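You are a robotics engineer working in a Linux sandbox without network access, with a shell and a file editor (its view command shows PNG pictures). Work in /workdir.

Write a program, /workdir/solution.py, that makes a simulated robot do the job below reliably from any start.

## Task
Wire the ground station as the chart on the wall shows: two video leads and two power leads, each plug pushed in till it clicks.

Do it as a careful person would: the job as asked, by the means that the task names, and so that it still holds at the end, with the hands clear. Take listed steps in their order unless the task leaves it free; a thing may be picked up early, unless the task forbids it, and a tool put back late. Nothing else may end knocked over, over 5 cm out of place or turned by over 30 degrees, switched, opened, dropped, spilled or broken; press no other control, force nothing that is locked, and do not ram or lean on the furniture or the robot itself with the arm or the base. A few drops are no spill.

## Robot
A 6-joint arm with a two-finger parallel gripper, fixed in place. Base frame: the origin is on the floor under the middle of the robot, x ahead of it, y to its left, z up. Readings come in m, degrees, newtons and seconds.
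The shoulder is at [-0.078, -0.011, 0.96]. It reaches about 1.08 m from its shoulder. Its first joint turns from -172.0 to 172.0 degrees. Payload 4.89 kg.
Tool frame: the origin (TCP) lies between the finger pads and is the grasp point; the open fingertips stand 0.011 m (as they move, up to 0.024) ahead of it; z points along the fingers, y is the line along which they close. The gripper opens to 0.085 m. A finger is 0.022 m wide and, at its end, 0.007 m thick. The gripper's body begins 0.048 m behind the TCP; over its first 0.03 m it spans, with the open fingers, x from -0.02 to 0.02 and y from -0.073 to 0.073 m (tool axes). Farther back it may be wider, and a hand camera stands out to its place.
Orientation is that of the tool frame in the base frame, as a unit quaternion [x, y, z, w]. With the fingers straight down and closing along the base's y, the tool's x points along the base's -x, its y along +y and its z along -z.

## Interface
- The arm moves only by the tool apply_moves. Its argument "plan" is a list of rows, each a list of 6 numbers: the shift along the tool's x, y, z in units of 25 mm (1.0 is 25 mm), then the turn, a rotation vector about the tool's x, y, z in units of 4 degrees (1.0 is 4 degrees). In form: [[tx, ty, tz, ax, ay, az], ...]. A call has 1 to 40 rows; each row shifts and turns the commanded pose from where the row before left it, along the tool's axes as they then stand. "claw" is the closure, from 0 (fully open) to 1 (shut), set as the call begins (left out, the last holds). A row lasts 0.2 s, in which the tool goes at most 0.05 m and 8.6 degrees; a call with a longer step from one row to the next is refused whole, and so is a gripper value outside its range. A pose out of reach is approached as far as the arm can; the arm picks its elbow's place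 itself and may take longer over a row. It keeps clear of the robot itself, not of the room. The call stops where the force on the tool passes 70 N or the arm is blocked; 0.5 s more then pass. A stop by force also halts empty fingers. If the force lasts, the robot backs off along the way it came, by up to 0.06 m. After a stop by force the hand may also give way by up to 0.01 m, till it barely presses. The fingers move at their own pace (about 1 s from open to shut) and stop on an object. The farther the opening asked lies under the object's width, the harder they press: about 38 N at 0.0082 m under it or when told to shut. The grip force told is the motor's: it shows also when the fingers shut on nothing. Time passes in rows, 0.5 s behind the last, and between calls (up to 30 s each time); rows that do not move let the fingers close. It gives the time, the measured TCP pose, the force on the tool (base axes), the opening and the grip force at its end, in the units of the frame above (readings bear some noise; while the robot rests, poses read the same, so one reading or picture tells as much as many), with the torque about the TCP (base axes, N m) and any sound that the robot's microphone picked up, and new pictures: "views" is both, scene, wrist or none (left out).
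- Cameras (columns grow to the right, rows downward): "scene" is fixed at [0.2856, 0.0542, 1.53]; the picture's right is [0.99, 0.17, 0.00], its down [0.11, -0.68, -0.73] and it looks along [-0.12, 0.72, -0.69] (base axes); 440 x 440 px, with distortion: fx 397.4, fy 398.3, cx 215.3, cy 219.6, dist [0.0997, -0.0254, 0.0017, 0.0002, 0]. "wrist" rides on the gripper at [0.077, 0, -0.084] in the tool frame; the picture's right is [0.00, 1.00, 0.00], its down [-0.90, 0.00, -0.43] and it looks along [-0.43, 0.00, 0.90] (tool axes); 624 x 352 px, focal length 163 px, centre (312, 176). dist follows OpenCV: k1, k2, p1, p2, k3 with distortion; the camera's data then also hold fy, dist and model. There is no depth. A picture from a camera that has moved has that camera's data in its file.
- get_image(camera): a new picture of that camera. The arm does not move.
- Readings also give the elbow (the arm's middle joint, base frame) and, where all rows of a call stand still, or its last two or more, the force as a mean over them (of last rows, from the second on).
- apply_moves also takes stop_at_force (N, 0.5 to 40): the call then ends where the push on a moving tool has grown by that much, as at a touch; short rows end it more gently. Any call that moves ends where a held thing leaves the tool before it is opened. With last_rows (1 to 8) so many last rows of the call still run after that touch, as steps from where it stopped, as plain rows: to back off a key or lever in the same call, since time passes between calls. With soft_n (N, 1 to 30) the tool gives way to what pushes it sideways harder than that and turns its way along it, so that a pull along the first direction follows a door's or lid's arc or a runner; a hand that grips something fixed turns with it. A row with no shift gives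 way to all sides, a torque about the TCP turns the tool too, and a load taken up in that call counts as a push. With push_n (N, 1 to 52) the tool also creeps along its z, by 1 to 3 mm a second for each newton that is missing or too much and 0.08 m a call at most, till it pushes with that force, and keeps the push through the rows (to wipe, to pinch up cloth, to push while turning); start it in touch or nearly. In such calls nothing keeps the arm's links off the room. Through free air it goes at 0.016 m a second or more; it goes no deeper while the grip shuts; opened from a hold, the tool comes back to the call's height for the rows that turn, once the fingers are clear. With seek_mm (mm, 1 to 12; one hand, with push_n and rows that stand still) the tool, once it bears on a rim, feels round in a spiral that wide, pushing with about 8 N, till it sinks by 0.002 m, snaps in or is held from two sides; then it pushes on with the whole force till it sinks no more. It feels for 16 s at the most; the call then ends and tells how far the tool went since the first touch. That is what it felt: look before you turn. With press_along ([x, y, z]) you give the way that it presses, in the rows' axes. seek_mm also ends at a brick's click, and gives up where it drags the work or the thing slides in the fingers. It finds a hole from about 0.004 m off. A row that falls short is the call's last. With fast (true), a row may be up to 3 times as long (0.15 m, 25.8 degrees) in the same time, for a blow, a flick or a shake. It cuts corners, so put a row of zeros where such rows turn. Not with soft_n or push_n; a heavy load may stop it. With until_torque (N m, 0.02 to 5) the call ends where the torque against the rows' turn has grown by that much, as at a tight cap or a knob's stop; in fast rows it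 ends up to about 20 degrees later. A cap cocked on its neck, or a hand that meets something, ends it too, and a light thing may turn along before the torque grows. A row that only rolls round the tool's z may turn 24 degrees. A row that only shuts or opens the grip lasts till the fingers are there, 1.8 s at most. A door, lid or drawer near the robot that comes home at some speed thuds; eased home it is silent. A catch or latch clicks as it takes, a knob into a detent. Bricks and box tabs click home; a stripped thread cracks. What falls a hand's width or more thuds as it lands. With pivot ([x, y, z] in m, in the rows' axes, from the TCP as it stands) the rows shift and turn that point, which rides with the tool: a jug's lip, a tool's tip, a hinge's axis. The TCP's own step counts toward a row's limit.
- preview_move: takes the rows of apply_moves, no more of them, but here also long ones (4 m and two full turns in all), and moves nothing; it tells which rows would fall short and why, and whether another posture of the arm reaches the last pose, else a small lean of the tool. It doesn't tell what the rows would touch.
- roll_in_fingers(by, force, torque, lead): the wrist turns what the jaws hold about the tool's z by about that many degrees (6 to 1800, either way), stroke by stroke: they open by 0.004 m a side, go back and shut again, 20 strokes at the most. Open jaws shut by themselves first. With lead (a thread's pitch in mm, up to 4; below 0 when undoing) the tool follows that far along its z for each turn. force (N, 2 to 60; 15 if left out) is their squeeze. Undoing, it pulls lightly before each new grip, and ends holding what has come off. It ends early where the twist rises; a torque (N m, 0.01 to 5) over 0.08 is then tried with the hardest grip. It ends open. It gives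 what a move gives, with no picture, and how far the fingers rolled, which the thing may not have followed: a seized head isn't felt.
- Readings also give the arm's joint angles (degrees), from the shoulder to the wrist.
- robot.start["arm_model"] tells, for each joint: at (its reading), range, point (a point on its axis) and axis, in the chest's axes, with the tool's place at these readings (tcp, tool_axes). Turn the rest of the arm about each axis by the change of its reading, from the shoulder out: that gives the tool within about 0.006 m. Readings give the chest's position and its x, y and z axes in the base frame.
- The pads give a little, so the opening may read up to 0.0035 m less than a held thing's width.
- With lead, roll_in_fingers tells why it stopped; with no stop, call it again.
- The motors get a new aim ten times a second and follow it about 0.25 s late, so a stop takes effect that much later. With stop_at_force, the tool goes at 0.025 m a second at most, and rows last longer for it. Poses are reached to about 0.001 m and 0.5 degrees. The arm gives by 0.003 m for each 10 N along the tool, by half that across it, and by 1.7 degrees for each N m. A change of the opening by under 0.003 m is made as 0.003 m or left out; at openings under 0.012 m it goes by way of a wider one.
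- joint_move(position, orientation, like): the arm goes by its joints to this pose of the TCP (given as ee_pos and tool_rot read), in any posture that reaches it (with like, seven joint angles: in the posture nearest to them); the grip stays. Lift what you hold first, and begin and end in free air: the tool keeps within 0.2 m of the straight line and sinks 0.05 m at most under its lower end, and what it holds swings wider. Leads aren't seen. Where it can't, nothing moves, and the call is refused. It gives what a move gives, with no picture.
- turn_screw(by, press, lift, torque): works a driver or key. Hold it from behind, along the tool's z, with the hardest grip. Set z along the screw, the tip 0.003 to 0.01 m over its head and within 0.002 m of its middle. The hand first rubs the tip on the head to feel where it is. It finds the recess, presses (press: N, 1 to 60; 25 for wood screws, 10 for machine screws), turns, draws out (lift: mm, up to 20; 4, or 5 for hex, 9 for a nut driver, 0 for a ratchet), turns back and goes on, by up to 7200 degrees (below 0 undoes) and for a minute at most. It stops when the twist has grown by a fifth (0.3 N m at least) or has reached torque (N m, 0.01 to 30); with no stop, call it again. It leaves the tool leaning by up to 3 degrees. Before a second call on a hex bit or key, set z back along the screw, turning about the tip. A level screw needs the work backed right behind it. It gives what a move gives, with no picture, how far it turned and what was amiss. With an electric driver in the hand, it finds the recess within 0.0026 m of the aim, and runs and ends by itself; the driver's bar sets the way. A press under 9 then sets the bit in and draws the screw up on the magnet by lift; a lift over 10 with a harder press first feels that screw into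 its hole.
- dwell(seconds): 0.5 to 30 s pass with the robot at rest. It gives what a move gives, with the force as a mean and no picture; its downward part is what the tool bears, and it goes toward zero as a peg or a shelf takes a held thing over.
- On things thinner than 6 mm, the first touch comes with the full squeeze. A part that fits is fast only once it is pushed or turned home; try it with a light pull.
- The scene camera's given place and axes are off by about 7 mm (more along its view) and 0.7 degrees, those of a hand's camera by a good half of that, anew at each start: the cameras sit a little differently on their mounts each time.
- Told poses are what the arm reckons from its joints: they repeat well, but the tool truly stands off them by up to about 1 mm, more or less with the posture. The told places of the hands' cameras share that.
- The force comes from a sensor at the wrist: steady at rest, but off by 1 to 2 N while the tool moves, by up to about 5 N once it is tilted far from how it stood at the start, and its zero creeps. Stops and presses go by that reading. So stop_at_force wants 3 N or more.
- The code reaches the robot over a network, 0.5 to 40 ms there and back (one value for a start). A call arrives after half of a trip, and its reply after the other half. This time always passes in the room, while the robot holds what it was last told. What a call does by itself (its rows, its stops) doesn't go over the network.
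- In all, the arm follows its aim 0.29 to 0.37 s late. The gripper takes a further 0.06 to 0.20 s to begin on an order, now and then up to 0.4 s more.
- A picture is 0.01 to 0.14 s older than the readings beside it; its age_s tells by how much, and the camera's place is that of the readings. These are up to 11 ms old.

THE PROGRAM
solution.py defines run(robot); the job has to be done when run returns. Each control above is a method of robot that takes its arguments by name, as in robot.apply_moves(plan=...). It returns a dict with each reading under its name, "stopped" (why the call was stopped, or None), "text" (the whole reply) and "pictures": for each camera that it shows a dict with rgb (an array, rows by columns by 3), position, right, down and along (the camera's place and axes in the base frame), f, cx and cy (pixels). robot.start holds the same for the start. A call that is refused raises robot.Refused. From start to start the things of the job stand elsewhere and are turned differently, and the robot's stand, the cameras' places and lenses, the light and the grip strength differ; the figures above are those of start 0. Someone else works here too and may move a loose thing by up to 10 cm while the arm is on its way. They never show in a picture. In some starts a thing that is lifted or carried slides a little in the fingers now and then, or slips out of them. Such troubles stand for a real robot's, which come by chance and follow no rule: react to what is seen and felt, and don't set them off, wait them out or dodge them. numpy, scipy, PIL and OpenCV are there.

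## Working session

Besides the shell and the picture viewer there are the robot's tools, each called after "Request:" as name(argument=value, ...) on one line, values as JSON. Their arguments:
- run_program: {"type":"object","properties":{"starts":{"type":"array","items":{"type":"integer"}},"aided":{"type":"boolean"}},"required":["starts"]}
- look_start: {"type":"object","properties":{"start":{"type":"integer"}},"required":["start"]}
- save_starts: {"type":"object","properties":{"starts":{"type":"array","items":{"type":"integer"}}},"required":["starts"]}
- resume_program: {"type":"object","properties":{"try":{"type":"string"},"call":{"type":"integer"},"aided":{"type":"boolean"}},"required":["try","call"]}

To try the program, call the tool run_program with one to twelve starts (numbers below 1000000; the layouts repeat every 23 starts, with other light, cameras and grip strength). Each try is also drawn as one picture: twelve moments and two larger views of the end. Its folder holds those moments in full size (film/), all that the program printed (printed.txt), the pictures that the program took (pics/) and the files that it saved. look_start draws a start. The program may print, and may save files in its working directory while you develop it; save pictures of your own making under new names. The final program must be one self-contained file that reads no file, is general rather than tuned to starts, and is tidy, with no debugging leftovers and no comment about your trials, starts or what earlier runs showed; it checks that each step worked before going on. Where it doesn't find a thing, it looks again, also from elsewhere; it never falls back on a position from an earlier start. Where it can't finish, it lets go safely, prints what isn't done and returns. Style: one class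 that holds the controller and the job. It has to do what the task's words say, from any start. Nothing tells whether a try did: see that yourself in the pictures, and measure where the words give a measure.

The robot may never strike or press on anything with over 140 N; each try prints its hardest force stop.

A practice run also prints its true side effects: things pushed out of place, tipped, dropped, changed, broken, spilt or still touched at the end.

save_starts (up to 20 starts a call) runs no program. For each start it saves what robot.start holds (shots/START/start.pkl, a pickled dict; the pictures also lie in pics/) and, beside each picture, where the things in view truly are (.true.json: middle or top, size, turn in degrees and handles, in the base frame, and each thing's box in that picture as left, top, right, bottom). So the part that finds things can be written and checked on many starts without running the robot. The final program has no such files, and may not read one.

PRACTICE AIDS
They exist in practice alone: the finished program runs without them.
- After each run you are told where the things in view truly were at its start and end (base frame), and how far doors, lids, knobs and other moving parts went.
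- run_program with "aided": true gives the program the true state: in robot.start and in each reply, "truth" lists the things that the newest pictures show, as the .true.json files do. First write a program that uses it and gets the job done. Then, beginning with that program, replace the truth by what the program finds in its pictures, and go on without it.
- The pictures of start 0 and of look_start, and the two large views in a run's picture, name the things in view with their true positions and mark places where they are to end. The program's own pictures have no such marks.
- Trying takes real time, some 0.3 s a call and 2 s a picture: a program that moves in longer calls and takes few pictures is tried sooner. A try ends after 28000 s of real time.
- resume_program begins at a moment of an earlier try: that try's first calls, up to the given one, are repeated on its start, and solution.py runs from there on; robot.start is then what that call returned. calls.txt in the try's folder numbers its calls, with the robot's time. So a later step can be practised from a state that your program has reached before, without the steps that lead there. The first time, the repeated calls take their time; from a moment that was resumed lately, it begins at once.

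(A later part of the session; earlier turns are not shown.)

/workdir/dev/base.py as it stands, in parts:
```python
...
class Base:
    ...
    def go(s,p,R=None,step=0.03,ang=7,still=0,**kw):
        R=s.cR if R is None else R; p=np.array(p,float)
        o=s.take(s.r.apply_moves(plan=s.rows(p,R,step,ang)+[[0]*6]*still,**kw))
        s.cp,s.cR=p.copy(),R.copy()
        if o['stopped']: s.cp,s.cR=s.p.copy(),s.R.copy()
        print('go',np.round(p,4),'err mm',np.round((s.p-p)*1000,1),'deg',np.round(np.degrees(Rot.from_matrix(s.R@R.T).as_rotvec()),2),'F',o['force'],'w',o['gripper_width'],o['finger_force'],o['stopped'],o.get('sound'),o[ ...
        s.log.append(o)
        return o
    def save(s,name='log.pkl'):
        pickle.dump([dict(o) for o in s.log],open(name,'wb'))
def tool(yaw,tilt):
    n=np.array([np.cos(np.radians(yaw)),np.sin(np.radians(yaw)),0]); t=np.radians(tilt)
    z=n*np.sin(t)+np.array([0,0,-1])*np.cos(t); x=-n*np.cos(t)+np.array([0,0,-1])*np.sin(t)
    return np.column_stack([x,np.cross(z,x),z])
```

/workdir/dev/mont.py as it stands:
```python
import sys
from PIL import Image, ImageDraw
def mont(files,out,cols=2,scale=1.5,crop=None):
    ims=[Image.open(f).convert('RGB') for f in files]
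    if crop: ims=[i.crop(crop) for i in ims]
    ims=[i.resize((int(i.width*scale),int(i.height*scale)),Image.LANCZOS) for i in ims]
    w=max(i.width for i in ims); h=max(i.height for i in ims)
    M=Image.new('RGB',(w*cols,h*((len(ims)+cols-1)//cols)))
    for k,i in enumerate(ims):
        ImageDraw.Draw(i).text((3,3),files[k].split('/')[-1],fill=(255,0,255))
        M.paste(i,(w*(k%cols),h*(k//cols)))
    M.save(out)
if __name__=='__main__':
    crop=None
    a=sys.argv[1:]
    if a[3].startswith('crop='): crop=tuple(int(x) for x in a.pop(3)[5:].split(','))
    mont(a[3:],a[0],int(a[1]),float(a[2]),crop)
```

View /workdir/v/a.png

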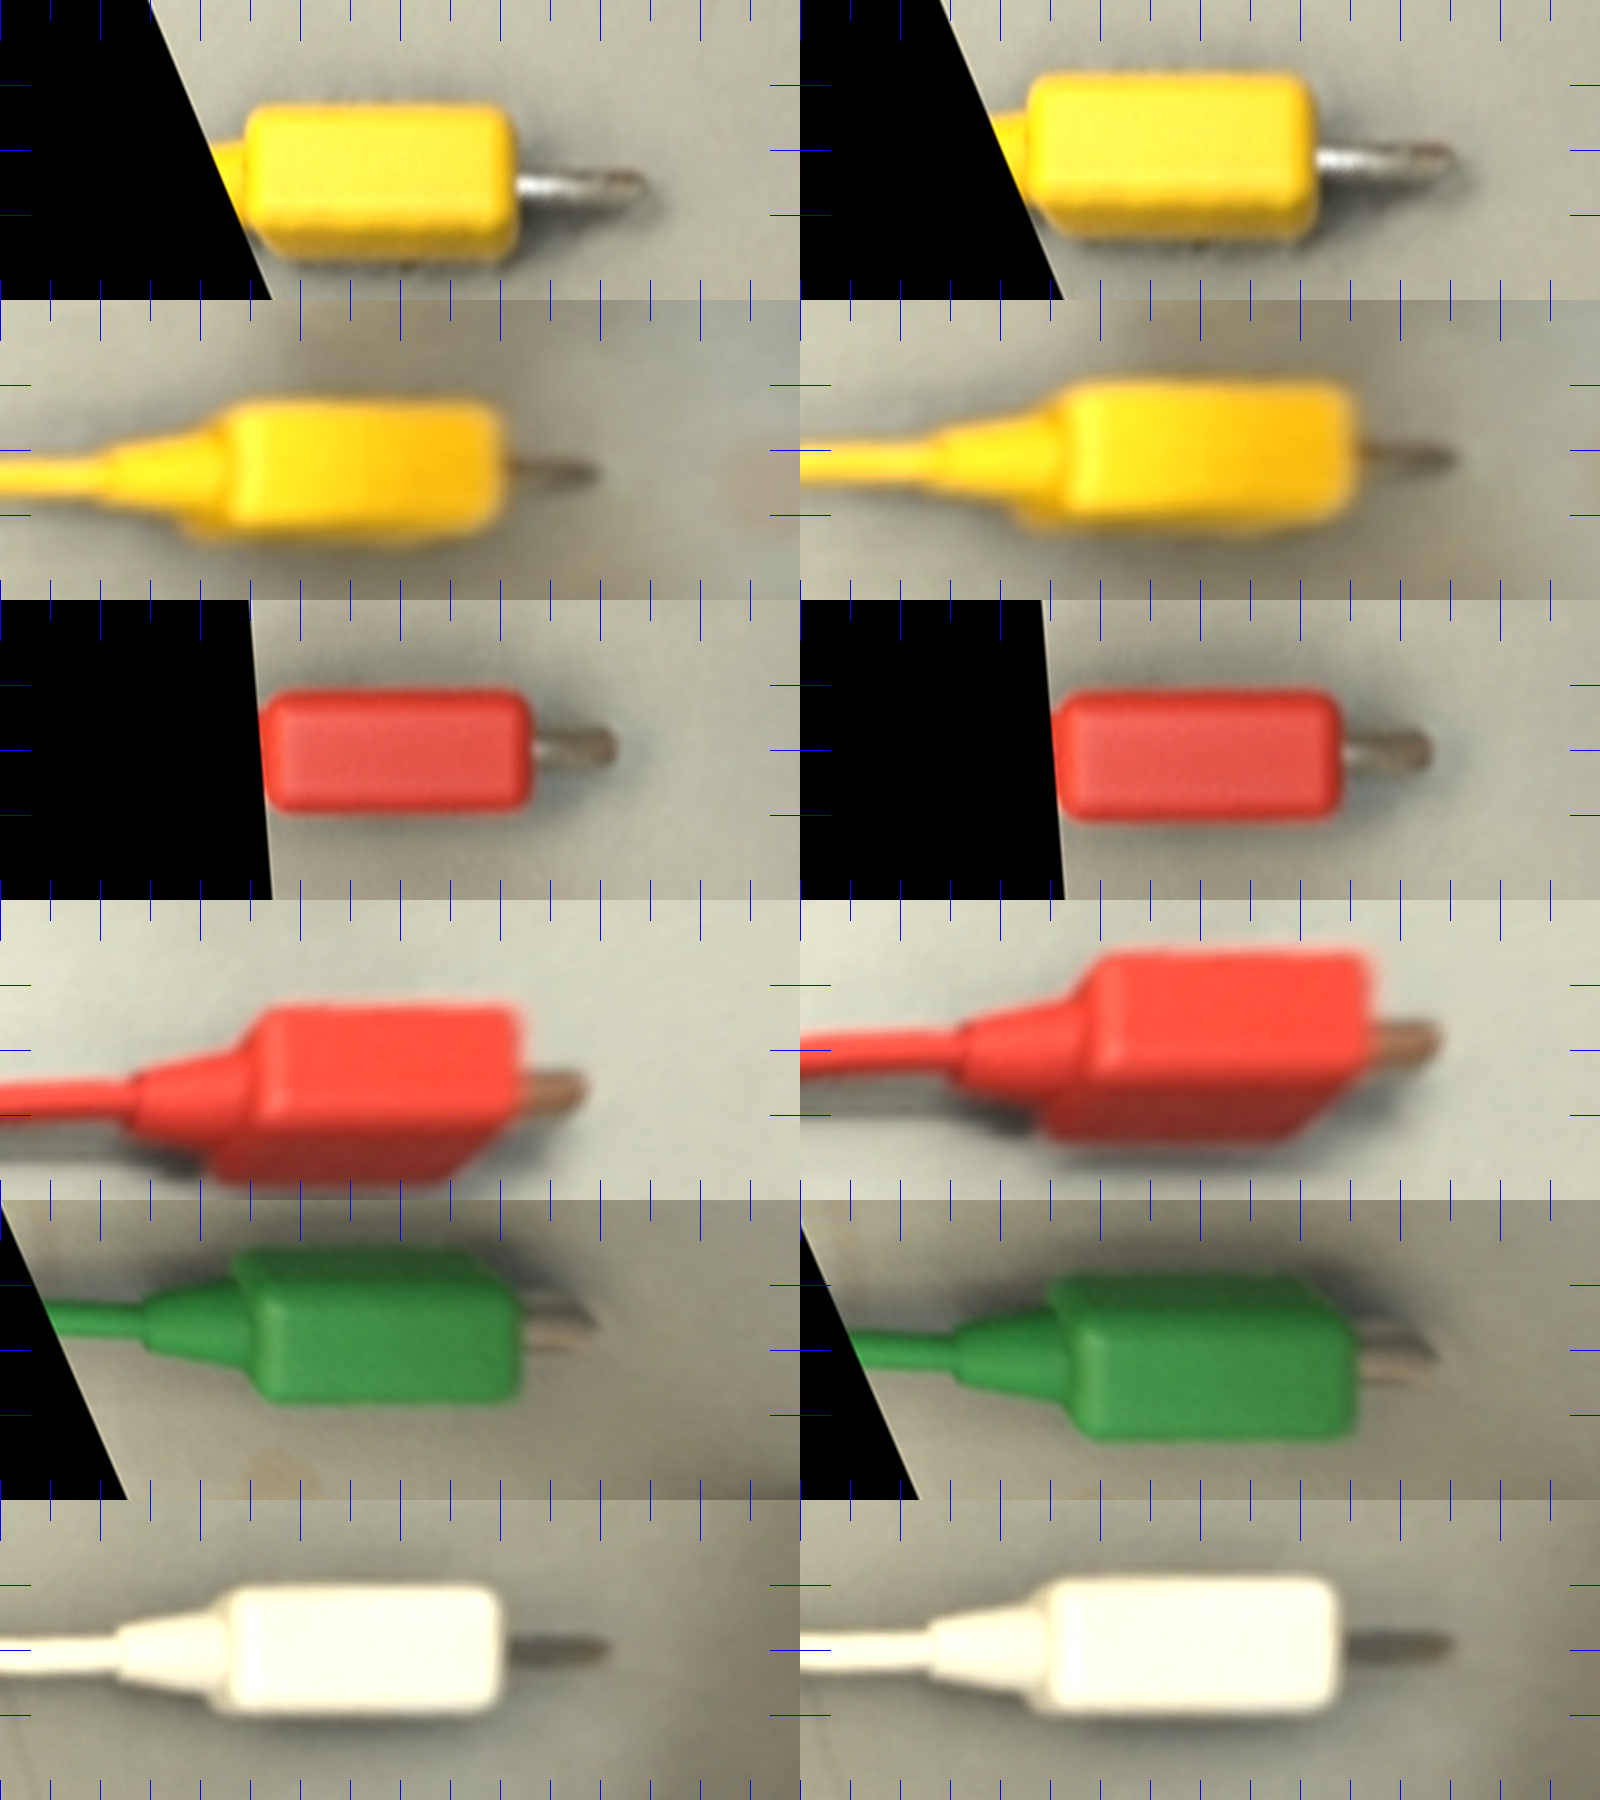

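```bash
cd /workdir; cat > dev/e2.py <<'E'
Z=np.array([0,0,1.])
def run(robot):
    b=Base(robot)
    S0=np.array([0.1256,0.8906,0.786]); yaw=44.95; n=np.array([np.cos(np.radians(yaw)),np.sin(np.radians(yaw)),0]); u=np.cross(n,Z)
    S=[S0+u*s/1000 for s in (0,52,125,177,250,302,385,437)]
    T=15
    b.go([0.38,0.53,0.85],tool(yaw,T),claw=0.85)
    b.go([0.38,0.53,0.772])
    b.go([0.38,0.53,0.755],step=0.001,stop_at_force=3); print(b.o['text'])
    b.go([0.38,0.53,0.80],claw=0.65)
    c=np.array([0.162,0.759,0.7465]); py=53; R=tool(py,T); d=np.array([np.cos(np.radians(py)),np.sin(np.radians(py)),0]); c=c-0.002*d
    # fingertip middle: 3.85 mm over the table
    tip=c-0.002*d; tip[2]=0.74+0.001+0.011*np.sin(np.radians(T)); g=tip-R[:,2]*0.024
    b.go(g+Z*0.05,R,views='wrist',still=2)
    b.go(g,step=0.01,views='wrist',still=2)
    b.go(g,claw=1,still=3,views='wrist')
    inhand=b.R.T@(c+0.028*d-b.p)
    b.go(g+Z*0.04,step=0.01,views='both')
    R=tool(yaw,T); h=S[3]-R@inhand
    b.go(h-n*0.015,R,step=0.015,views='both',still=2)
    b.go(h-n*0.003+(h-n*0.015-b.p),views='wrist',still=2)
    for k in range(22):
        b.go(b.cp+n*0.001,still=2,views='wrist' if k%5==4 else 'none')
        print('   depth',round((b.p-h)@n*1000,1),'Fn',round(np.array(b.o['force'])@n,1),b.o['torque'],[l for l in b.o['text'].split('\n') if 'ound' in l or 'click' in l])
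        if np.array(b.o['force'])@n<-35: break
    b.go(b.p,claw=0.65,still=3,views='both')
    b.go(b.p+Z*0.06-n*0.02,views='both')
    print(b.o['truth'])
    b.save()
E
cat dev/base.py dev/e2.py > solution.py
```

```text
(no output)
```

Request:
run_program(starts=[4], aided=true)

```text
start 4: the program ran to its end; ended at 54 s after 34 calls; force stops 0; side effects: none; picture: runs/005_start4/film.png
truly, at the start (base frame, m): yellow video lead middle [0.197, 0.5, 0.743]; yellow video plug middle [0.296, 0.565, 0.746], turned -68.0 degrees; yellow video plug middle [0.314, 0.522, 0.746], turned -68.0 degrees; white video lead middle [0.11, 0.652, 0.743]; white video plug middle [0.162, 0.759, 0.746], turned -37.0 degrees; white video plug middle [0.198, 0.732, 0.746], turned -37.0 degrees; red power lead middle [0.132, 0.566, 0.743]; red power plug middle [0.205, 0.658, 0.746], turned -50.0 degrees; red power plug middle [0.234, 0.623, 0.746], turned -50.0 degrees; green power lead middle [-0.007, 0.756, 0.743]; green power plug middle [0.091, 0.819, 0.746], turned -69.0 degrees; green power plug middle [0.108, 0.776, 0.746], turned -69.0 degrees
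truly, at the end (base frame, m): yellow video lead middle [0.197, 0.5, 0.743]; yellow video plug middle [0.296, 0.565, 0.746], turned -68.0 degrees; yellow video plug middle [0.314, 0.522, 0.746], turned -68.0 degrees; white video lead middle [0.149, 0.665, 0.754]; white video plug middle [0.243, 0.757, 0.786], turned -45.0 degrees; white video plug middle [0.202, 0.733, 0.746], turned -19.0 degrees; red power lead middle [0.132, 0.566, 0.743]; red power plug middle [0.205, 0.658, 0.746], turned -50.0 degrees; red power plug middle [0.234, 0.623, 0.746], turned -50.0 degrees; green power lead middle [-0.007, 0.756, 0.743]; green power plug middle [0.091, 0.819, 0.746], turned -69.0 degrees; green power plug middle [0.108, 0.776, 0.746], turned -69.0 degrees
Fn -14.6 [-0.17, -0.05, -0.09] []
go [0.2386 0.7526 0.8063] err mm [-3.6 -2.6  0.2] deg [-0.65  0.05  0.16] F [-12.5, -10.6, 5.3] w 0.0132 32.6 None None [68.8, 45.3, 0.0, 82.7, 141.2, 96.0, 22.9] 51.3
   depth 14.9 Fn -16.3 [-0.19, -0.06, -0.08] []
go [0.235  0.75   0.8065] err mm [ 1.2  0.7 -0.9] deg [-0.19  0.12  0.21] F [-0.4, 0.3, 0.9] w 0.03 0.1 None None [68.7, 45.3, 0.0, 83.0, 142.0, 95.9, 22.8] 52.8
go [0.222  0.7366 0.8656] err mm [ 0.7  1.  -1.1] deg [-0.03  0.06  0.11] F [-0.6, 0.6, 0.0] w 0.03 0.0 None None [69.3, 38.8, 0.0, 84.6, 137.1, 96.0, 23.4] 54.1
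[{'name': 'yellow video lead', 'centre': [0.197, 0.5, 0.743], 'corners': [[0.133, 0.457, 0.742], [0.291, 0.513, 0.746], [0.274, 0.556, 0.746], [0.119, 0.491, 0.742]], 'top_z': 0.746}, {'name': 'yellow video plug', 'centre': [0.296, 0.565, 0.746], 'size': [0.013, 0.013, 0.052], 'yaw': -68.0, 'tilt': 90, 'foot_top_z': [0.74, 0.753]}, {'name': 'yellow video plug', 'centre': [0.314, 0.522, 0.746], 'size': [0.013, 0.013, 0.052], 'yaw': -68.0, 'tilt': 90, 'foot_top_z': [0.74, 0.753]}, {'name': 'white video lead', 'centre': [0.149, 0.665, 0.754], 'corners': [[0.103, 0.609, 0.742], [0.226, 0.74, 0.786], [0.226, 0.74, 0.786], [0.084, 0.643, 0.744]], 'top_z': 0.786}, {'name': 'white video plug', 'centre': [0.243, 0.757, 0.786], 'size': [0.013, 0.013, 0.052], 'yaw': -45.0, 'tilt': 90, 'foot_top_z': [0.779, 0.793]}, {'name': 'white video plug', 'centre': [0.202, 0.733, 0.746], 'size': [0.013, 0.013, 0.052], 'yaw': -19.0, 'tilt': 90, 'foot_top_z': [0.74, 0.753]}, {'name': 'red power lead', 'centre': [0.132, 0.566, 0.743], 'corners': [[0.089, 0.503, 0.742], [0.218, 0.609, 0.746], [0.188, 0.644, 0.746], [0.062, 0.529, 0.742]], 'top_z': 0.746}, {'name': 'red power plug', 'centre': [0.205, 0.658, 0.746], 'size': [0.013, 0.013, 0.048], 'yaw': -50.0, 'tilt': 90, 'foot_top_z': [0.74, 0.753]}, {'name': 'red power plug', 'centre': [0.234, 0.623, 0.746], 'size': [0.013, 0.013, 0.048], 'yaw': -50.0, 'tilt': 90, 'foot_top_z': [0.74, 0.753]}, {'name': 'green power lead', 'centre': [-0.007, 0.756, 0.743], 'corners': [[-0.064, 0.712, 0.742], [0.088, 0.768, 0.746], [0.071, 0.811, 0.746], [-0.079, 0.751, 0.742]], 'top_z': 0.746}, {'name': 'green power plug', 'centre': [0.091, 0.819, 0.746], 'size': [0.013, 0.013, 0.048], 'yaw': -69.0, 'tilt': 90, 'foot_top_z': [0.74, 0.753]}, {'name': 'green power plug',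 'centre': [0.108, 0.776, 0.746], 'size': [0.013, 0.013, 0.048], 'yaw': -69.0, 'tilt': 90, 'foot_top_z': [0.74, 0.753]}]
```

```bash
cd /workdir; cut -c1-190 runs/005_start4/printed.txt | head -80; python3 dev/mont.py v/a.png 3 3 crop=210,110,420,300 $(ls runs/005_start4/pics/*wrist.png | sed -n 2,13p)
```

```text
go [0.38 0.53 0.85] err mm [ 0.6 -0.7  0.8] deg [0.13 0.01 0.02] F [-0.9, 0.6, 1.4] w 0.0127 0.0 None None [46.4, 24.8, 0.0, 112.4, 152.3, 90.3, 1.3] 4.3
go [0.38  0.53  0.772] err mm [ 0.  -0.2  0.9] deg [ 0.18 -0.1   0.01] F [-0.6, 0.4, 1.3] w 0.0127 0.1 None None [46.5, 33.9, 0.0, 114.1, 163.2, 90.4, 1.5] 5.7
go [0.38  0.53  0.755] err mm [ 0.1  0.  11.1] deg [ 0.18 -0.1   0.01] F [-0.4, 0.7, 1.7] w 0.0127 0.1 stopped in row 10: the force on the tool changed by as much as was asked; the commanded
clock: 8.2
ee_pos: [0.3801, 0.53, 0.7661]
tool_rot: [-0.379, 0.916, 0.051, 0.122]
force: [-0.4, 0.7, 1.7]
torque: [-0.1, -0.03, -0.03]
gripper_width: 0.0127
finger_force: 0.1
joint angles: [46.5, 34.7, 0.0, 114.1, 164.1, 90.4, 1.5]
elbow: [0.2219, 0.1811, 1.3091]
joints allow a turn about the tool's z of: [170.0, -170.0]
chest position: [-0.0001, 0.0001, 0.96]
chest axes: [[1.0, 0.0, 0.0], [0.0, 1.0, 0.0], [0.0, 0.0, 1.0]]
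stopped in row 10: the force on the tool changed by as much as was asked; the commanded pose now lies on the row's line, as far along as the tool got
go [0.38 0.53 0.8 ] err mm [ 0.2 -0.3  0.2] deg [0. 0. 0.] F [-0.7, -0.1, 0.5] w 0.03 0.0 None None [46.5, 30.6, 0.0, 113.8, 159.5, 90.4, 1.5] 9.3
go [0.1559 0.7508 0.817 ] err mm [ 0.1 -0.  -0.8] deg [-0.31  0.09 -0.19] F [-0.4, 0.1, 1.2] w 0.03 0.1 None None [74.3, 42.8, 0.0, 85.9, 142.4, 95.4, 20.8] 12.6
go [0.1559 0.7508 0.767 ] err mm [-0.1 -0.6 -0.1] deg [-0.2   0.14 -0.18] F [-0.4, 0.5, 1.5] w 0.03 0.1 None None [74.3, 47.1, 0.0, 86.8, 147.6, 95.4, 20.8] 15.0
go [0.1559 0.7508 0.767 ] err mm [-0.1 -0.6 -0.1] deg [-0.2   0.14 -0.18] F [-0.4, 0.5, 1.8] w 0.0127 32.9 None None [74.2, 47.1, 0.0, 86.8, 147.6, 95.4, 20.8] 17.1
go [0.1559 0.7508 0.807 ] err mm [ 0.2 -0.6 -0.4] deg [-0.31  0.09 -0.19] F [-0.4, 0.2, 0.3] w 0.0127 32.8 None None [74.3, 43.6, 0.0, 86.2, 143.5, 95.4, 20.8] 18.8
go [0.2143 0.7284 0.8062] err mm [-0.3 -0.2 -0. ] deg [-0.2  -0.15  0.23] F [-1.3, 0.2, 0.9] w 0.0127 32.3 None None [69.8, 42.5, 0.0, 88.5, 144.5, 96.5, 23.9] 20.9
go [0.2231 0.737  0.8063] err mm [ 0.5 -0.5 -0.1] deg [-0.2  -0.15  0.23] F [-0.8, -0.1, 0.6] w 0.0127 33.0 None None [69.3, 43.5, 0.0, 86.4, 143.5, 96.4, 23.4] 22.3
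go [0.2238 0.7377 0.8063] err mm [-0.4  0.2 -0.3] deg [-0.2  -0.15  0.23] F [-1.0, 0.2, 0.7] w 0.0127 33.3 None None [69.4, 43.6, 0.0, 86.2, 143.4, 96.4, 23.5] 23.6
   depth -1.8 Fn -0.6 [-0.08, -0.11, -0.04] []
go [0.2245 0.7384 0.8063] err mm [ 0.   0.3 -0.2] deg [-0.2  -0.15  0.23] F [-0.7, 0.0, 1.0] w 0.0132 32.8 None None [69.3, 43.8, 0.0, 86.0, 143.3, 96.4, 23.4] 24.9
   depth -0.5 Fn -0.5 [-0.06, -0.05, -0.02] []
go [0.2252 0.7391 0.8063] err mm [ 0.6  0.4 -0.3] deg [-0.2  -0.15  0.23] F [-1.0, 0.3, 1.0] w 0.0132 33.0 None None [69.2, 43.9, 0.0, 85.8, 143.2, 96.3, 23.4] 26.2
   depth 1.0 Fn -0.5 [-0.1, -0.1, -0.05] []
go [0.2259 0.7399 0.8063] err mm [-0.1 -0.4 -0.3] deg [-0.2  -0.15  0.23] F [-1.0, 0.2, 1.3] w 0.0132 32.4 None None [69.2, 43.9, 0.0, 85.8, 143.2, 96.3, 23.4] 27.5
   depth 1.0 Fn -0.6 [-0.09, -0.09, -0.05] []
go [0.2266 0.7406 0.8063] err mm [-0.2 -0.3 -0.2] deg [-0.2  -0.15  0.23] F [-1.7, 0.2, 1.3] w 0.0132 32.8 None None [69.2, 44.0, 0.0, 85.5, 143.1, 96.3, 23.3] 28.9
   depth 2.0 Fn -1.1 [-0.09, -0.09, -0.05] []
go [0.2273 0.7413 0.8063] err mm [-0.5  0.2 -0.1] deg [-0.26 -0.05  0.34] F [-3.7, 0.2, 1.6] w 0.0132 32.2 None None [69.2, 44.1, 0.0, 85.3, 143.0, 96.2, 23.1] 30.2
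   depth 3.1 Fn -2.5 [-0.08, -0.06, 0.01] []
go [0.228  0.742  0.8063] err mm [-0.6  0.  -0.2] deg [-0.22 -0.16  0.34] F [-4.9, 0.1, 1.4] w 0.0132 32.8 None None [69.1, 44.2, 0.0, 85.1, 142.8, 96.2, 23.1] 31.5
   depth 3.9 Fn -3.4 [-0.11, -0.14, 0.01] []
go [0.2287 0.7427 0.8063] err mm [-0.7  0.   0. ] deg [-0.37 -0.09  0.33] F [-5.8, -1.8, 1.1] w 0.0132 32.4 None None [69.1, 44.2, 0.0, 84.9, 142.6, 96.1, 23.1] 32.8
   depth 4.8 Fn -5.4 [-0.03, -0.09, 0.03] []
go [0.2294 0.7434 0.8063] err mm [-1.  -0.3 -0.1] deg [-0.32 -0.2   0.32] F [-6.7, -3.0, 2.9] w 0.0132 32.7 None None [69.1, 44.3, 0.0, 84.9, 142.7, 96.2, 23.1] 34.1
   depth 5.4 Fn -6.9 [0.0, -0.14, 0.02] []
go [0.2301 0.7441 0.8063] err mm [-1.6 -0.8 -0.1] deg [-0.41  0.01  0.33] F [-6.8, -3.0, 1.5] w 0.0132 32.6 None None [69.0, 44.3, 0.0, 84.7, 142.4, 96.1, 23.0] 35.4
   depth 5.6 Fn -6.9 [-0.04, -0.08, 0.02] []
go [0.2308 0.7448 0.8063] err mm [-0.5  0.3 -0.2] deg [-0.16 -0.26  0.22] F [-6.0, -1.9, 3.5] w 0.0132 32.9 None None [69.0, 44.5, 0.0, 84.5, 142.6, 96.2, 23.0] 36.8
   depth 8.2 Fn -5.6 [0.01, -0.2, 0.01] []
go [0.2316 0.7455 0.8063] err mm [-1.  -0.1 -0.2] deg [-0.31 -0.19  0.22] F [-6.4, -3.2, 3.8] w 0.0132 32.6 None None [69.0, 44.6, 0.0, 84.3, 142.5, 96.2, 22.9] 38.1
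   depth 8.6 Fn -6.8 [0.07, -0.13, 0.03] []
go [0.2323 0.7462 0.8063] err mm [-1.5 -0.6 -0.2] deg [-0.31 -0.19  0.22] F [-6.8, -3.4, 3.9] w 0.0132 32.5 None None [69.0, 44.6, 0.0, 84.3, 142.4, 96.2, 22.9] 39.4
   depth 8.9 Fn -7.2 [0.01, -0.13, 0.01] []
go [0.233  0.7469 0.8063] err mm [-2. -1.  0.] deg [-0.37 -0.09  0.33] F [-8.1, -5.2, 4.5] w 0.0132 33.2 None None [68.9, 44.7, 0.0, 84.1, 142.2, 96.1, 22.9] 40.7
   depth 9.2 Fn -9.4 [-0.03, -0.06, 0.02] []
go [0.2337 0.7476 0.8063] err mm [-2.5 -1.5  0. ] deg [-0.41  0.01  0.33] F [-8.7, -6.3, 5.0] w 0.0132 32.9 None None [68.9, 44.7, 0.0, 84.0, 142.1, 96.1, 22.9] 42.0
   depth 9.5 Fn -10.6 [-0.01, -0.04, 0.03] []
go [0.2344 0.7483 0.8063] err mm [-2.7 -2.  -0.1] deg [-0.55  0.09  0.18] F [-8.8, -8.8, 5.1] w 0.0132 33.0 None None [68.9, 44.8, 0.0, 83.7, 141.8, 96.2, 23.0] 43.4
   depth 10.0 Fn -12.4 [-0.09, -0.02, -0.04] []
go [0.2351 0.749  0.8063] err mm [-3.  -2.4  0. ] deg [-0.61  0.19  0.29] F [-10.9, -9.6, 5.4] w 0.0132 32.5 None None [68.9, 44.8, 0.0, 83.6, 141.7, 96.1, 22.9] 44.7
   depth 10.5 Fn -14.5 [-0.11, 0.02, -0.01] []
go [0.2358 0.7497 0.8063] err mm [-1.7 -0.5  0. ] deg [-0.41  0.01  0.33] F [-8.1, -5.8, 4.4] w 0.0132 32.6 None None [68.8, 45.1, 0.0, 83.3, 141.8, 96.1, 22.8] 46.0
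   depth 13.7 Fn -9.8 [-0.09, -0.06, 0.0] []
go [0.2365 0.7505 0.8063] err mm [-1.9 -0.8  0. ] deg [-0.41  0.01  0.33] F [-8.3, -5.8, 4.3] w 0.0132 33.2 None None [68.8, 45.1, 0.0, 83.1, 141.7, 96.1, 22.8] 47.3
   depth 14.4 Fn -10.0 [-0.08, -0.07, 0.0] []
go [0.2372 0.7512 0.8063] err mm [-2.3 -1.3  0.1] deg [-0.46  0.13  0.29] F [-9.5, -6.9, 4.6] w 0.0132 32.4 None None [68.8, 45.2, 0.0, 82.9, 141.5, 96.1, 22.8] 48.6
   depth 14.8 Fn -11.6 [-0.14, -0.09, -0.04] []
go [0.2379 0.7519 0.8063] err mm [-3.  -1.9  0.2] deg [-0.65  0.05  0.16] F [-10.1, -10.5, 5.0] w 0.0132 32.7 None None [68.8, 45.3, 0.0, 82.8, 141.2, 96.1, 22.9] 50.0
   depth 14.9 Fn -14.6 [-0.17, -0.05, -0.09] []
go [0.2386 0.7526 0.8063] err mm [-3.6 -2.6  0.2] deg [-0.65  0.05  0.16] F [-12.5, -10.6, 5.3] w 0.0132 32.6 None None [68.8, 45.3, 0.0, 82.7, 141.2, 96.0, 22.9] 51.3
   depth 14.9 Fn -16.3 [-0.19, -0.06, -0.08] []
go [0.235  0.75   0.8065] err mm [ 1.2  0.7 -0.9] deg [-0.19  0.12  0.21] F [-0.4, 0.3, 0.9] w 0.03 0.1 None None [68.7, 45.3, 0.0, 83.0, 142.0, 95.9, 22.8] 52.8
go [0.222  0.7366 0.8656] err mm [ 0.7  1.  -1.1] deg [-0.03  0.06  0.11] F [-0.6, 0.6, 0.0] w 0.03 0.0 None None [69.3, 38.8, 0.0, 84.6, 137.1, 96.0, 23.4] 54.1
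[{'name': 'yellow video lead', 'centre': [0.197, 0.5, 0.743], 'corners': [[0.133, 0.457, 0.742], [0.291, 0.513, 0.746], [0.274, 0.556, 0.746], [0.119, 0.491, 0.742]], 'top_z': 0.746}, {'name
```

View /workdir/v/a.png

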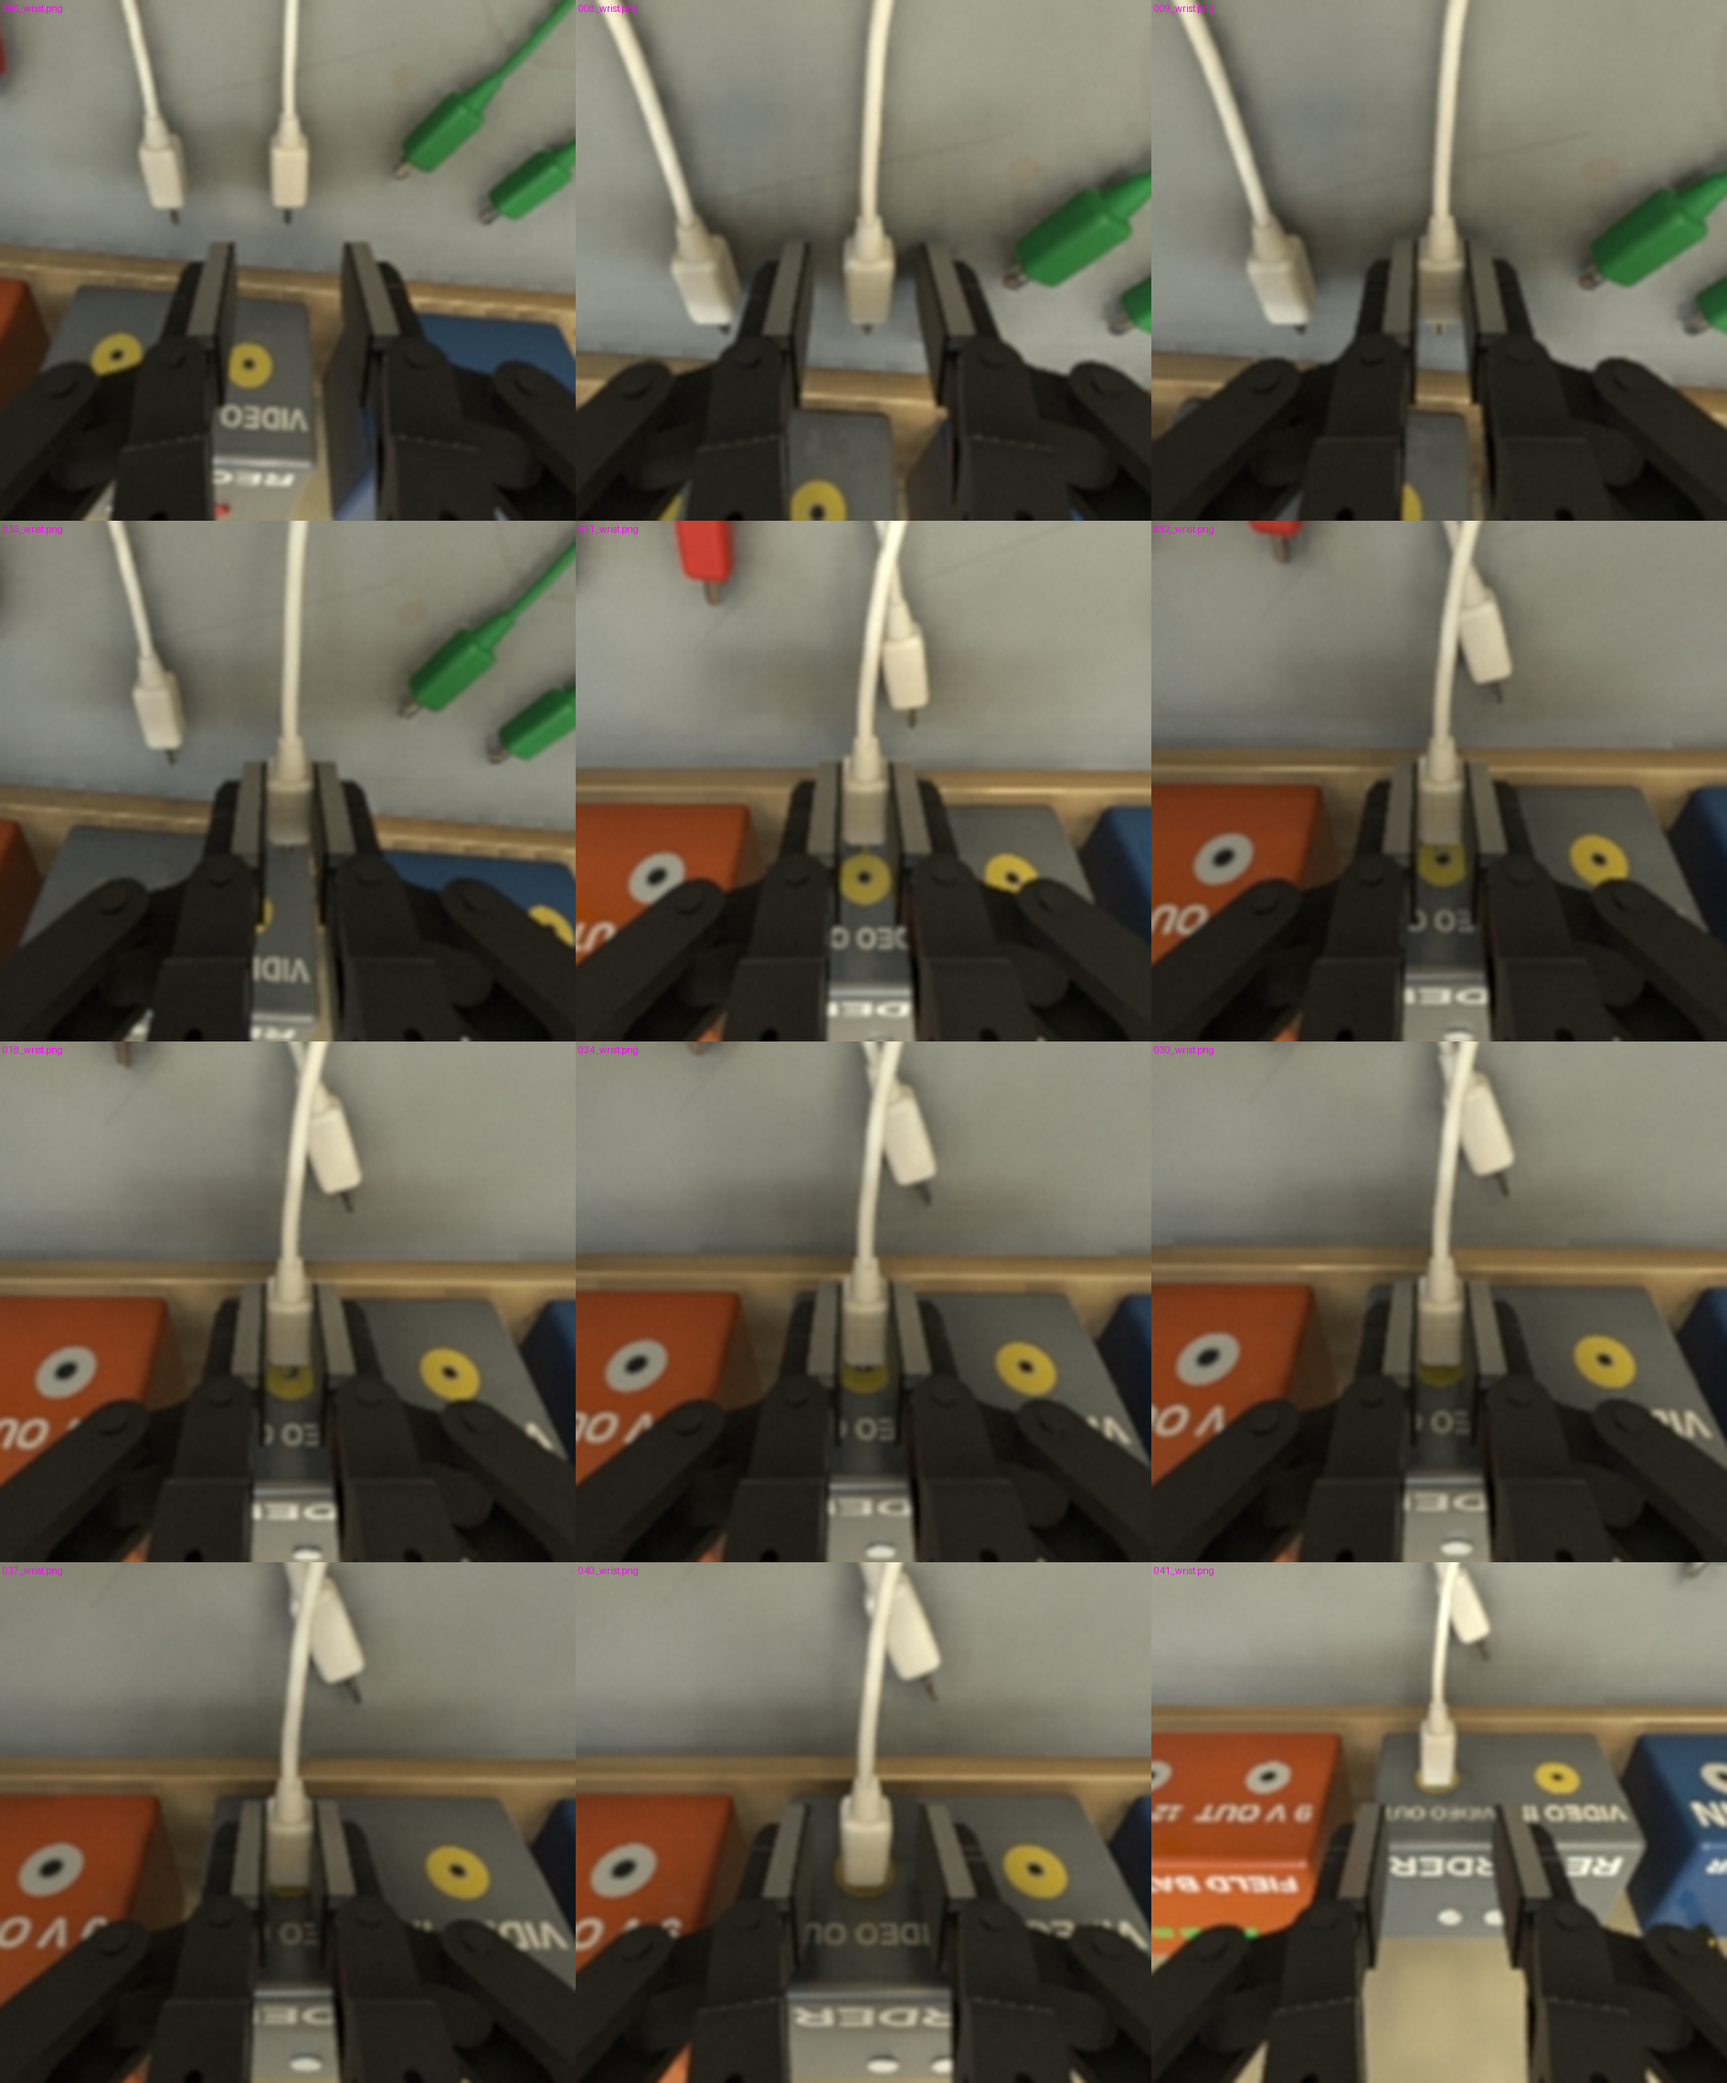

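View /workdir/runs/005_start4/film.png

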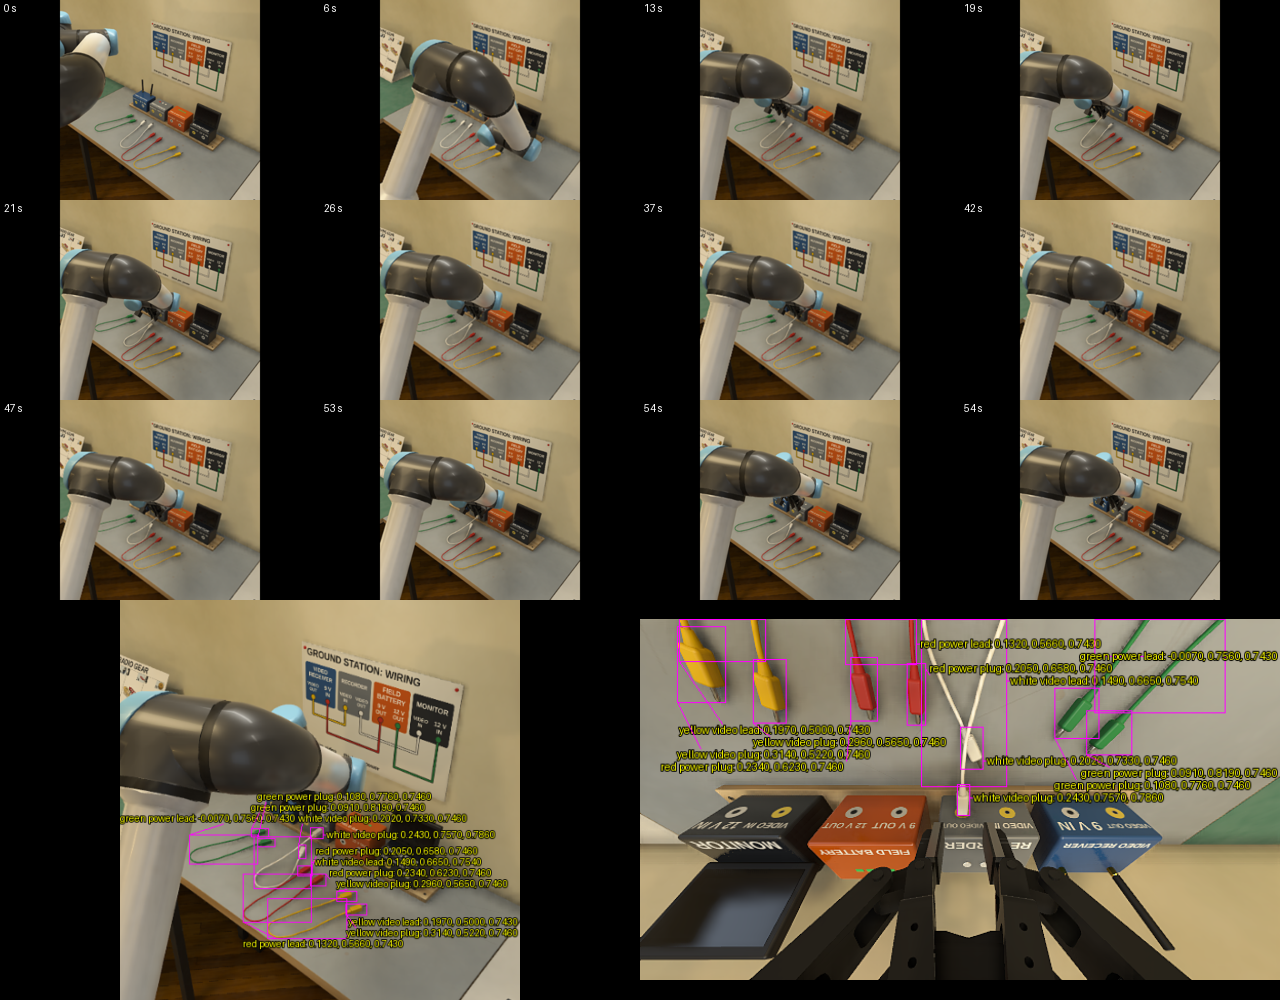

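```bash
cd /workdir; python3 -c "
import pickle
L=pickle.load(open('runs/005_start4/log.pkl','rb'))
ks=set()
for o in L: ks|=set(o.keys())
print(ks)
print(L[27]['text']); print(L[26]['text'])
for o in L[5:]:
    print([ (t['centre'],t['yaw'],t['tilt']) for t in o.get('truth',[]) if t['name']=='white video plug'])
"; ls -la --time-style=full-iso runs/005_start4 runs/005_start4/film; cat runs/005_start4/calls.txt | tail -3
```

```text
{'tool_rot', 'elbow', 'finger_force', "joints allow a turn about the tool's z of", 'clock', 'truth', 'stopped', 'chest axes', 'force', 'heard', 'gripper_width', 'text', 'ee_pos', 'pictures', 'mean force', 'chest position', 'torque', 'stopped in row 10', 'joint angles'}
clock: 46.0
ee_pos: [0.2341, 0.7492, 0.8063]
tool_rot: [-0.382, 0.915, 0.047, 0.119]
force: [-8.1, -5.8, 4.4]
mean force: [-8.7, -7.27, 4.54]
torque: [-0.09, -0.06, 0.0]
gripper_width: 0.0132
finger_force: 32.6
joint angles: [68.8, 45.1, 0.0, 83.3, 141.8, 96.1, 22.8]
elbow: [0.162, 0.2831, 1.2599]
joints allow a turn about the tool's z of: [150.0, -190.0]
chest position: [-0.0003, -0.0001, 0.96]
chest axes: [[1.0, 0.0, 0.0002], [0.0, 1.0, 0.0002], [-0.0002, -0.0002, 1.0]]
heard: snap
clock: 44.7
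ee_pos: [0.2321, 0.7466, 0.8063]
tool_rot: [-0.382, 0.916, 0.046, 0.117]
force: [-10.9, -9.6, 5.4]
mean force: [-10.97, -9.44, 5.2]
torque: [-0.11, 0.02, -0.01]
gripper_width: 0.0132
finger_force: 32.5
joint angles: [68.9, 44.8, 0.0, 83.6, 141.7, 96.1, 22.9]
elbow: [0.1613, 0.282, 1.2609]
joints allow a turn about the tool's z of: [150.0, -190.0]
chest position: [-0.0003, -0.0002, 0.96]
chest axes: [[1.0, 0.0, 0.0003], [0.0, 1.0, 0.0003], [-0.0003, -0.0003, 1.0]]
[([0.162, 0.759, 0.746], -37.0, 90), ([0.198, 0.732, 0.746], -37.0, 90)]
[([0.162, 0.759, 0.747], -37.0, 90), ([0.198, 0.732, 0.746], -37.0, 90)]
[([0.162, 0.759, 0.786], -37.0, 90), ([0.198, 0.732, 0.746], -37.0, 90)]
[([0.222, 0.736, 0.786], -45.0, 90), ([0.199, 0.732, 0.746], -34.0, 90)]
[([0.231, 0.744, 0.786], -45.0, 90), ([0.2, 0.732, 0.746], -27.0, 90)]
[([0.231, 0.745, 0.786], -45.0, 90), ([0.2, 0.732, 0.746], -27.0, 90)]
[([0.232, 0.746, 0.786], -45.0, 90), ([0.2, 0.732, 0.746], -26.0, 90)]
[([0.233, 0.747, 0.786], -45.0, 90), ([0.2, 0.732, 0.746], -25.0, 90)]
[([0.233, 0.747, 0.786], -45.0, 90), ([0.2, 0.732, 0.746], -25.0, 90)]
[([0.234, 0.748, 0.786], -45.0, 90), ([0.2, 0.732, 0.746], -25.0, 90)]
[([0.234, 0.749, 0.786], -45.0, 90), ([0.201, 0.732, 0.746], -23.0, 90)]
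[([0.235, 0.749, 0.786], -45.0, 90), ([0.201, 0.732, 0.746], -23.0, 90)]
[([0.236, 0.75, 0.786], -45.0, 90), ([0.201, 0.732, 0.746], -23.0, 90)]
[([0.236, 0.75, 0.786], -45.0, 90), ([0.201, 0.732, 0.746], -23.0, 90)]
[([0.236, 0.751, 0.786], -45.0, 90), ([0.201, 0.732, 0.746], -23.0, 90)]
[([0.238, 0.752, 0.786], -45.0, 90), ([0.201, 0.732, 0.746], -21.0, 90)]
[([0.238, 0.753, 0.786], -45.0, 90), ([0.201, 0.732, 0.746], -21.0, 90)]
[([0.238, 0.753, 0.786], -45.0, 90), ([0.201, 0.732, 0.746], -21.0, 90)]
[([0.239, 0.753, 0.786], -45.0, 90), ([0.201, 0.732, 0.746], -21.0, 90)]
[([0.239, 0.753, 0.786], -45.0, 90), ([0.201, 0.732, 0.746], -21.0, 90)]
[([0.239, 0.754, 0.786], -45.0, 90), ([0.201, 0.732, 0.746], -21.0, 90)]
[([0.24, 0.754, 0.786], -45.0, 90), ([0.201, 0.732, 0.746], -21.0, 90)]
[([0.242, 0.756, 0.786], -45.0, 90), ([0.202, 0.733, 0.746], -19.0, 90)]
[([0.242, 0.757, 0.786], -45.0, 90), ([0.202, 0.733, 0.746], -19.0, 90)]
[([0.243, 0.757, 0.786], -45.0, 90), ([0.202, 0.733, 0.746], -19.0, 90)]
[([0.243, 0.757, 0.786], -45.0, 90), ([0.202, 0.733, 0.746], -19.0, 90)]
[([0.243, 0.757, 0.786], -45.0, 90), ([0.202, 0.733, 0.746], -19.0, 90)]
[([0.243, 0.757, 0.786], -45.0, 90), ([0.202, 0.733, 0.746], -19.0, 90)]
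[([0.243, 0.757, 0.786], -45.0, 90), ([0.202, 0.733, 0.746], -19.0, 90)]
runs/005_start4:
total 11232
drwxr-xr-x 4 agent agent     4096 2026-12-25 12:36:36.807155567 +0000 .
drwxr-xr-x 5 agent agent     4096 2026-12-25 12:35:25.427158772 +0000 ..
-rw-r--r-- 1 agent agent      735 1970-01-01 00:00:00.000000000 +0000 calls.txt
drwxr-xr-x 2 agent agent     4096 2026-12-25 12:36:36.795155567 +0000 film
-rw-r--r-- 1 agent agent  1113413 1970-01-01 00:00:00.000000000 +0000 film.png
-rw-r--r-- 1 agent agent 10347058 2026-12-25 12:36:30.955155830 +0000 log.pkl
drwxr-xr-x 2 agent agent     4096 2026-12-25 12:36:30.928444939 +0000 pics
-rw-r--r-- 1 agent agent     9230 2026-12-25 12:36:30.943155830 +0000 printed.txt
-rw-r--r-- 1 agent agent     3238 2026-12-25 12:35:25.437118516 +0000 solution.py

runs/005_start4/film:
total 2120
drwxr-xr-x 2 agent agent   4096 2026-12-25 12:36:36.795155567 +0000 .
drwxr-xr-x 4 agent agent   4096 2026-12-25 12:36:36.807155567 +0000 ..
-rw-r--r-- 1 agent agent 181133 1970-01-01 00:00:00.000000000 +0000 00_0s.png
-rw-r--r-- 1 agent agent 179099 1970-01-01 00:00:00.000000000 +0000 01_6s.png
-rw-r--r-- 1 agent agent 171986 1970-01-01 00:00:00.000000000 +0000 02_13s.png
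-rw-r--r-- 1 agent agent 180428 1970-01-01 00:00:00.000000000 +0000 03_19s.png
-rw-r--r-- 1 agent agent 181741 1970-01-01 00:00:00.000000000 +0000 04_21s.png
-rw-r--r-- 1 agent agent 174725 1970-01-01 00:00:00.000000000 +0000 05_26s.png
-rw-r--r-- 1 agent agent 175329 1970-01-01 00:00:00.000000000 +0000 06_37s.png
-rw-r--r-- 1 agent agent 175751 1970-01-01 00:00:00.000000000 +0000 07_42s.png
-rw-r--r-- 1 agent agent 176044 1970-01-01 00:00:00.000000000 +0000 08_47s.png
-rw-r--r-- 1 agent agent 183360 1970-01-01 00:00:00.000000000 +0000 09_53s.png
-rw-r--r-- 1 agent agent 181948 1970-01-01 00:00:00.000000000 +0000 10_54s.png
-rw-r--r-- 1 agent agent 181948 1970-01-01 00:00:00.000000000 +0000 11_54s.png
32 51.3 s apply_moves
33 52.8 s apply_moves
34 54.1 s apply_moves
```

```bash
cd /workdir; cat > dev/e3.py <<'E'
Z=np.array([0,0,1.])
def run(robot):
    b=Base(robot)
    S0=np.array([0.1256,0.8906,0.786]); yaw=44.95; n=np.array([np.cos(np.radians(yaw)),np.sin(np.radians(yaw)),0]); u=np.cross(n,Z)
    S=[S0+u*s/1000 for s in (0,52,125,177,250,302,385,437)]
    T=12
    W=lambda s,d,h: S0+u*s-n*d+Z*(h-0.046)
    def over():
        b.go(W(0.22,0.15,0.22),tool(yaw,0),views='both',claw=0.7)
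        P=[t for t in b.o['truth'] if 'plug' in t['name']]
        for t in P: print('   ',t['name'],np.round([(t['centre']-S0)@u,-(t['centre']-S0)@n,t['centre'][2]-.74],3),t['yaw']+90-yaw,t['tilt'])
        return P
    def pick(t):
        py=t['yaw']+90; R=tool(py,T); d=np.array([np.cos(np.radians(py)),np.sin(np.radians(py)),0]); c=np.array(t['centre']); c[2]=0.7465
        video='video' in t['name']; c=c-(0.002 if video else 0)*d
        tip=c-0.002*d; tip[2]=0.74+0.001+0.011*np.sin(np.radians(T)); g=tip-R[:,2]*0.024
        b.go(g+Z*0.05,R,views='wrist',claw=0.7)
        b.go(g,step=0.01,still=1)
        b.go(g,claw=1,views='wrist')
        ih=b.R.T@(c+(0.028 if video else 0.024)*d-b.p)
        b.go(g+Z*0.05,step=0.01)
        return ih
    def insert(ih,k):
        R=tool(yaw,T); h=S[k]-R@ih
        b.go(h-n*0.03+Z*0.03,R,step=0.015)
        b.go(h-n*0.01,step=0.015,views='wrist')
        b.go(h+n*0.024,step=0.003,stop_at_force=24); print('heard',b.o.get('heard'),(b.p-h)@n)
        b.go(b.p-n*0.001,claw=0.7,still=2)
        b.go(b.p+Z*0.06-n*0.02)
    def get(P,name,f): return f([t for t in P if t['name'].startswith(name) and t['centre'][2]<0.775],key=lambda t:t['centre']@u)
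    P=over()
    ih=pick(get(P,'yellow',min)); b.go(W(0.3,0.12,0.12),tool(yaw,T),step=0.015); b.go(W(0.05,0.1,0.12),step=0.015,views='both'); insert(ih,0)
    P=over()
    ih=pick(get(P,'yellow',min)); b.go(b.cp+Z*0.03,tool(yaw,T),step=0.015); insert(ih,2)
    P=over()
    ih=pick(get(P,'red',min)); b.go(W(0.3,0.2,0.25),tool(yaw,T),step=0.015,views='both');  b.go(W(0.4,0.2,0.45),step=0.015,views='both'); b.go(b.cp,still=10,views='both')
    b.go(W(0.55,0.12,0.45),step=0.015,views='both');b.go(b.cp,still=10,views='both'); b.go(W(0.55,0.12,0.38),step=0.01,views='both'); b.go(W(0.55,0.3,0.25),step=0.01,views='both'); b.go(W(0.48,0.3,0.12),step=0.01,views='both');  b.go(W(0.48,0.12,0.03),step=0.01,views='both'); b.go(b.cp,claw=0.7); b.go(b.cp+Z*0.05)
    P=over()
    b.save()
E
cat dev/base.py dev/e3.py > solution.py
```

```text
(no output)
```

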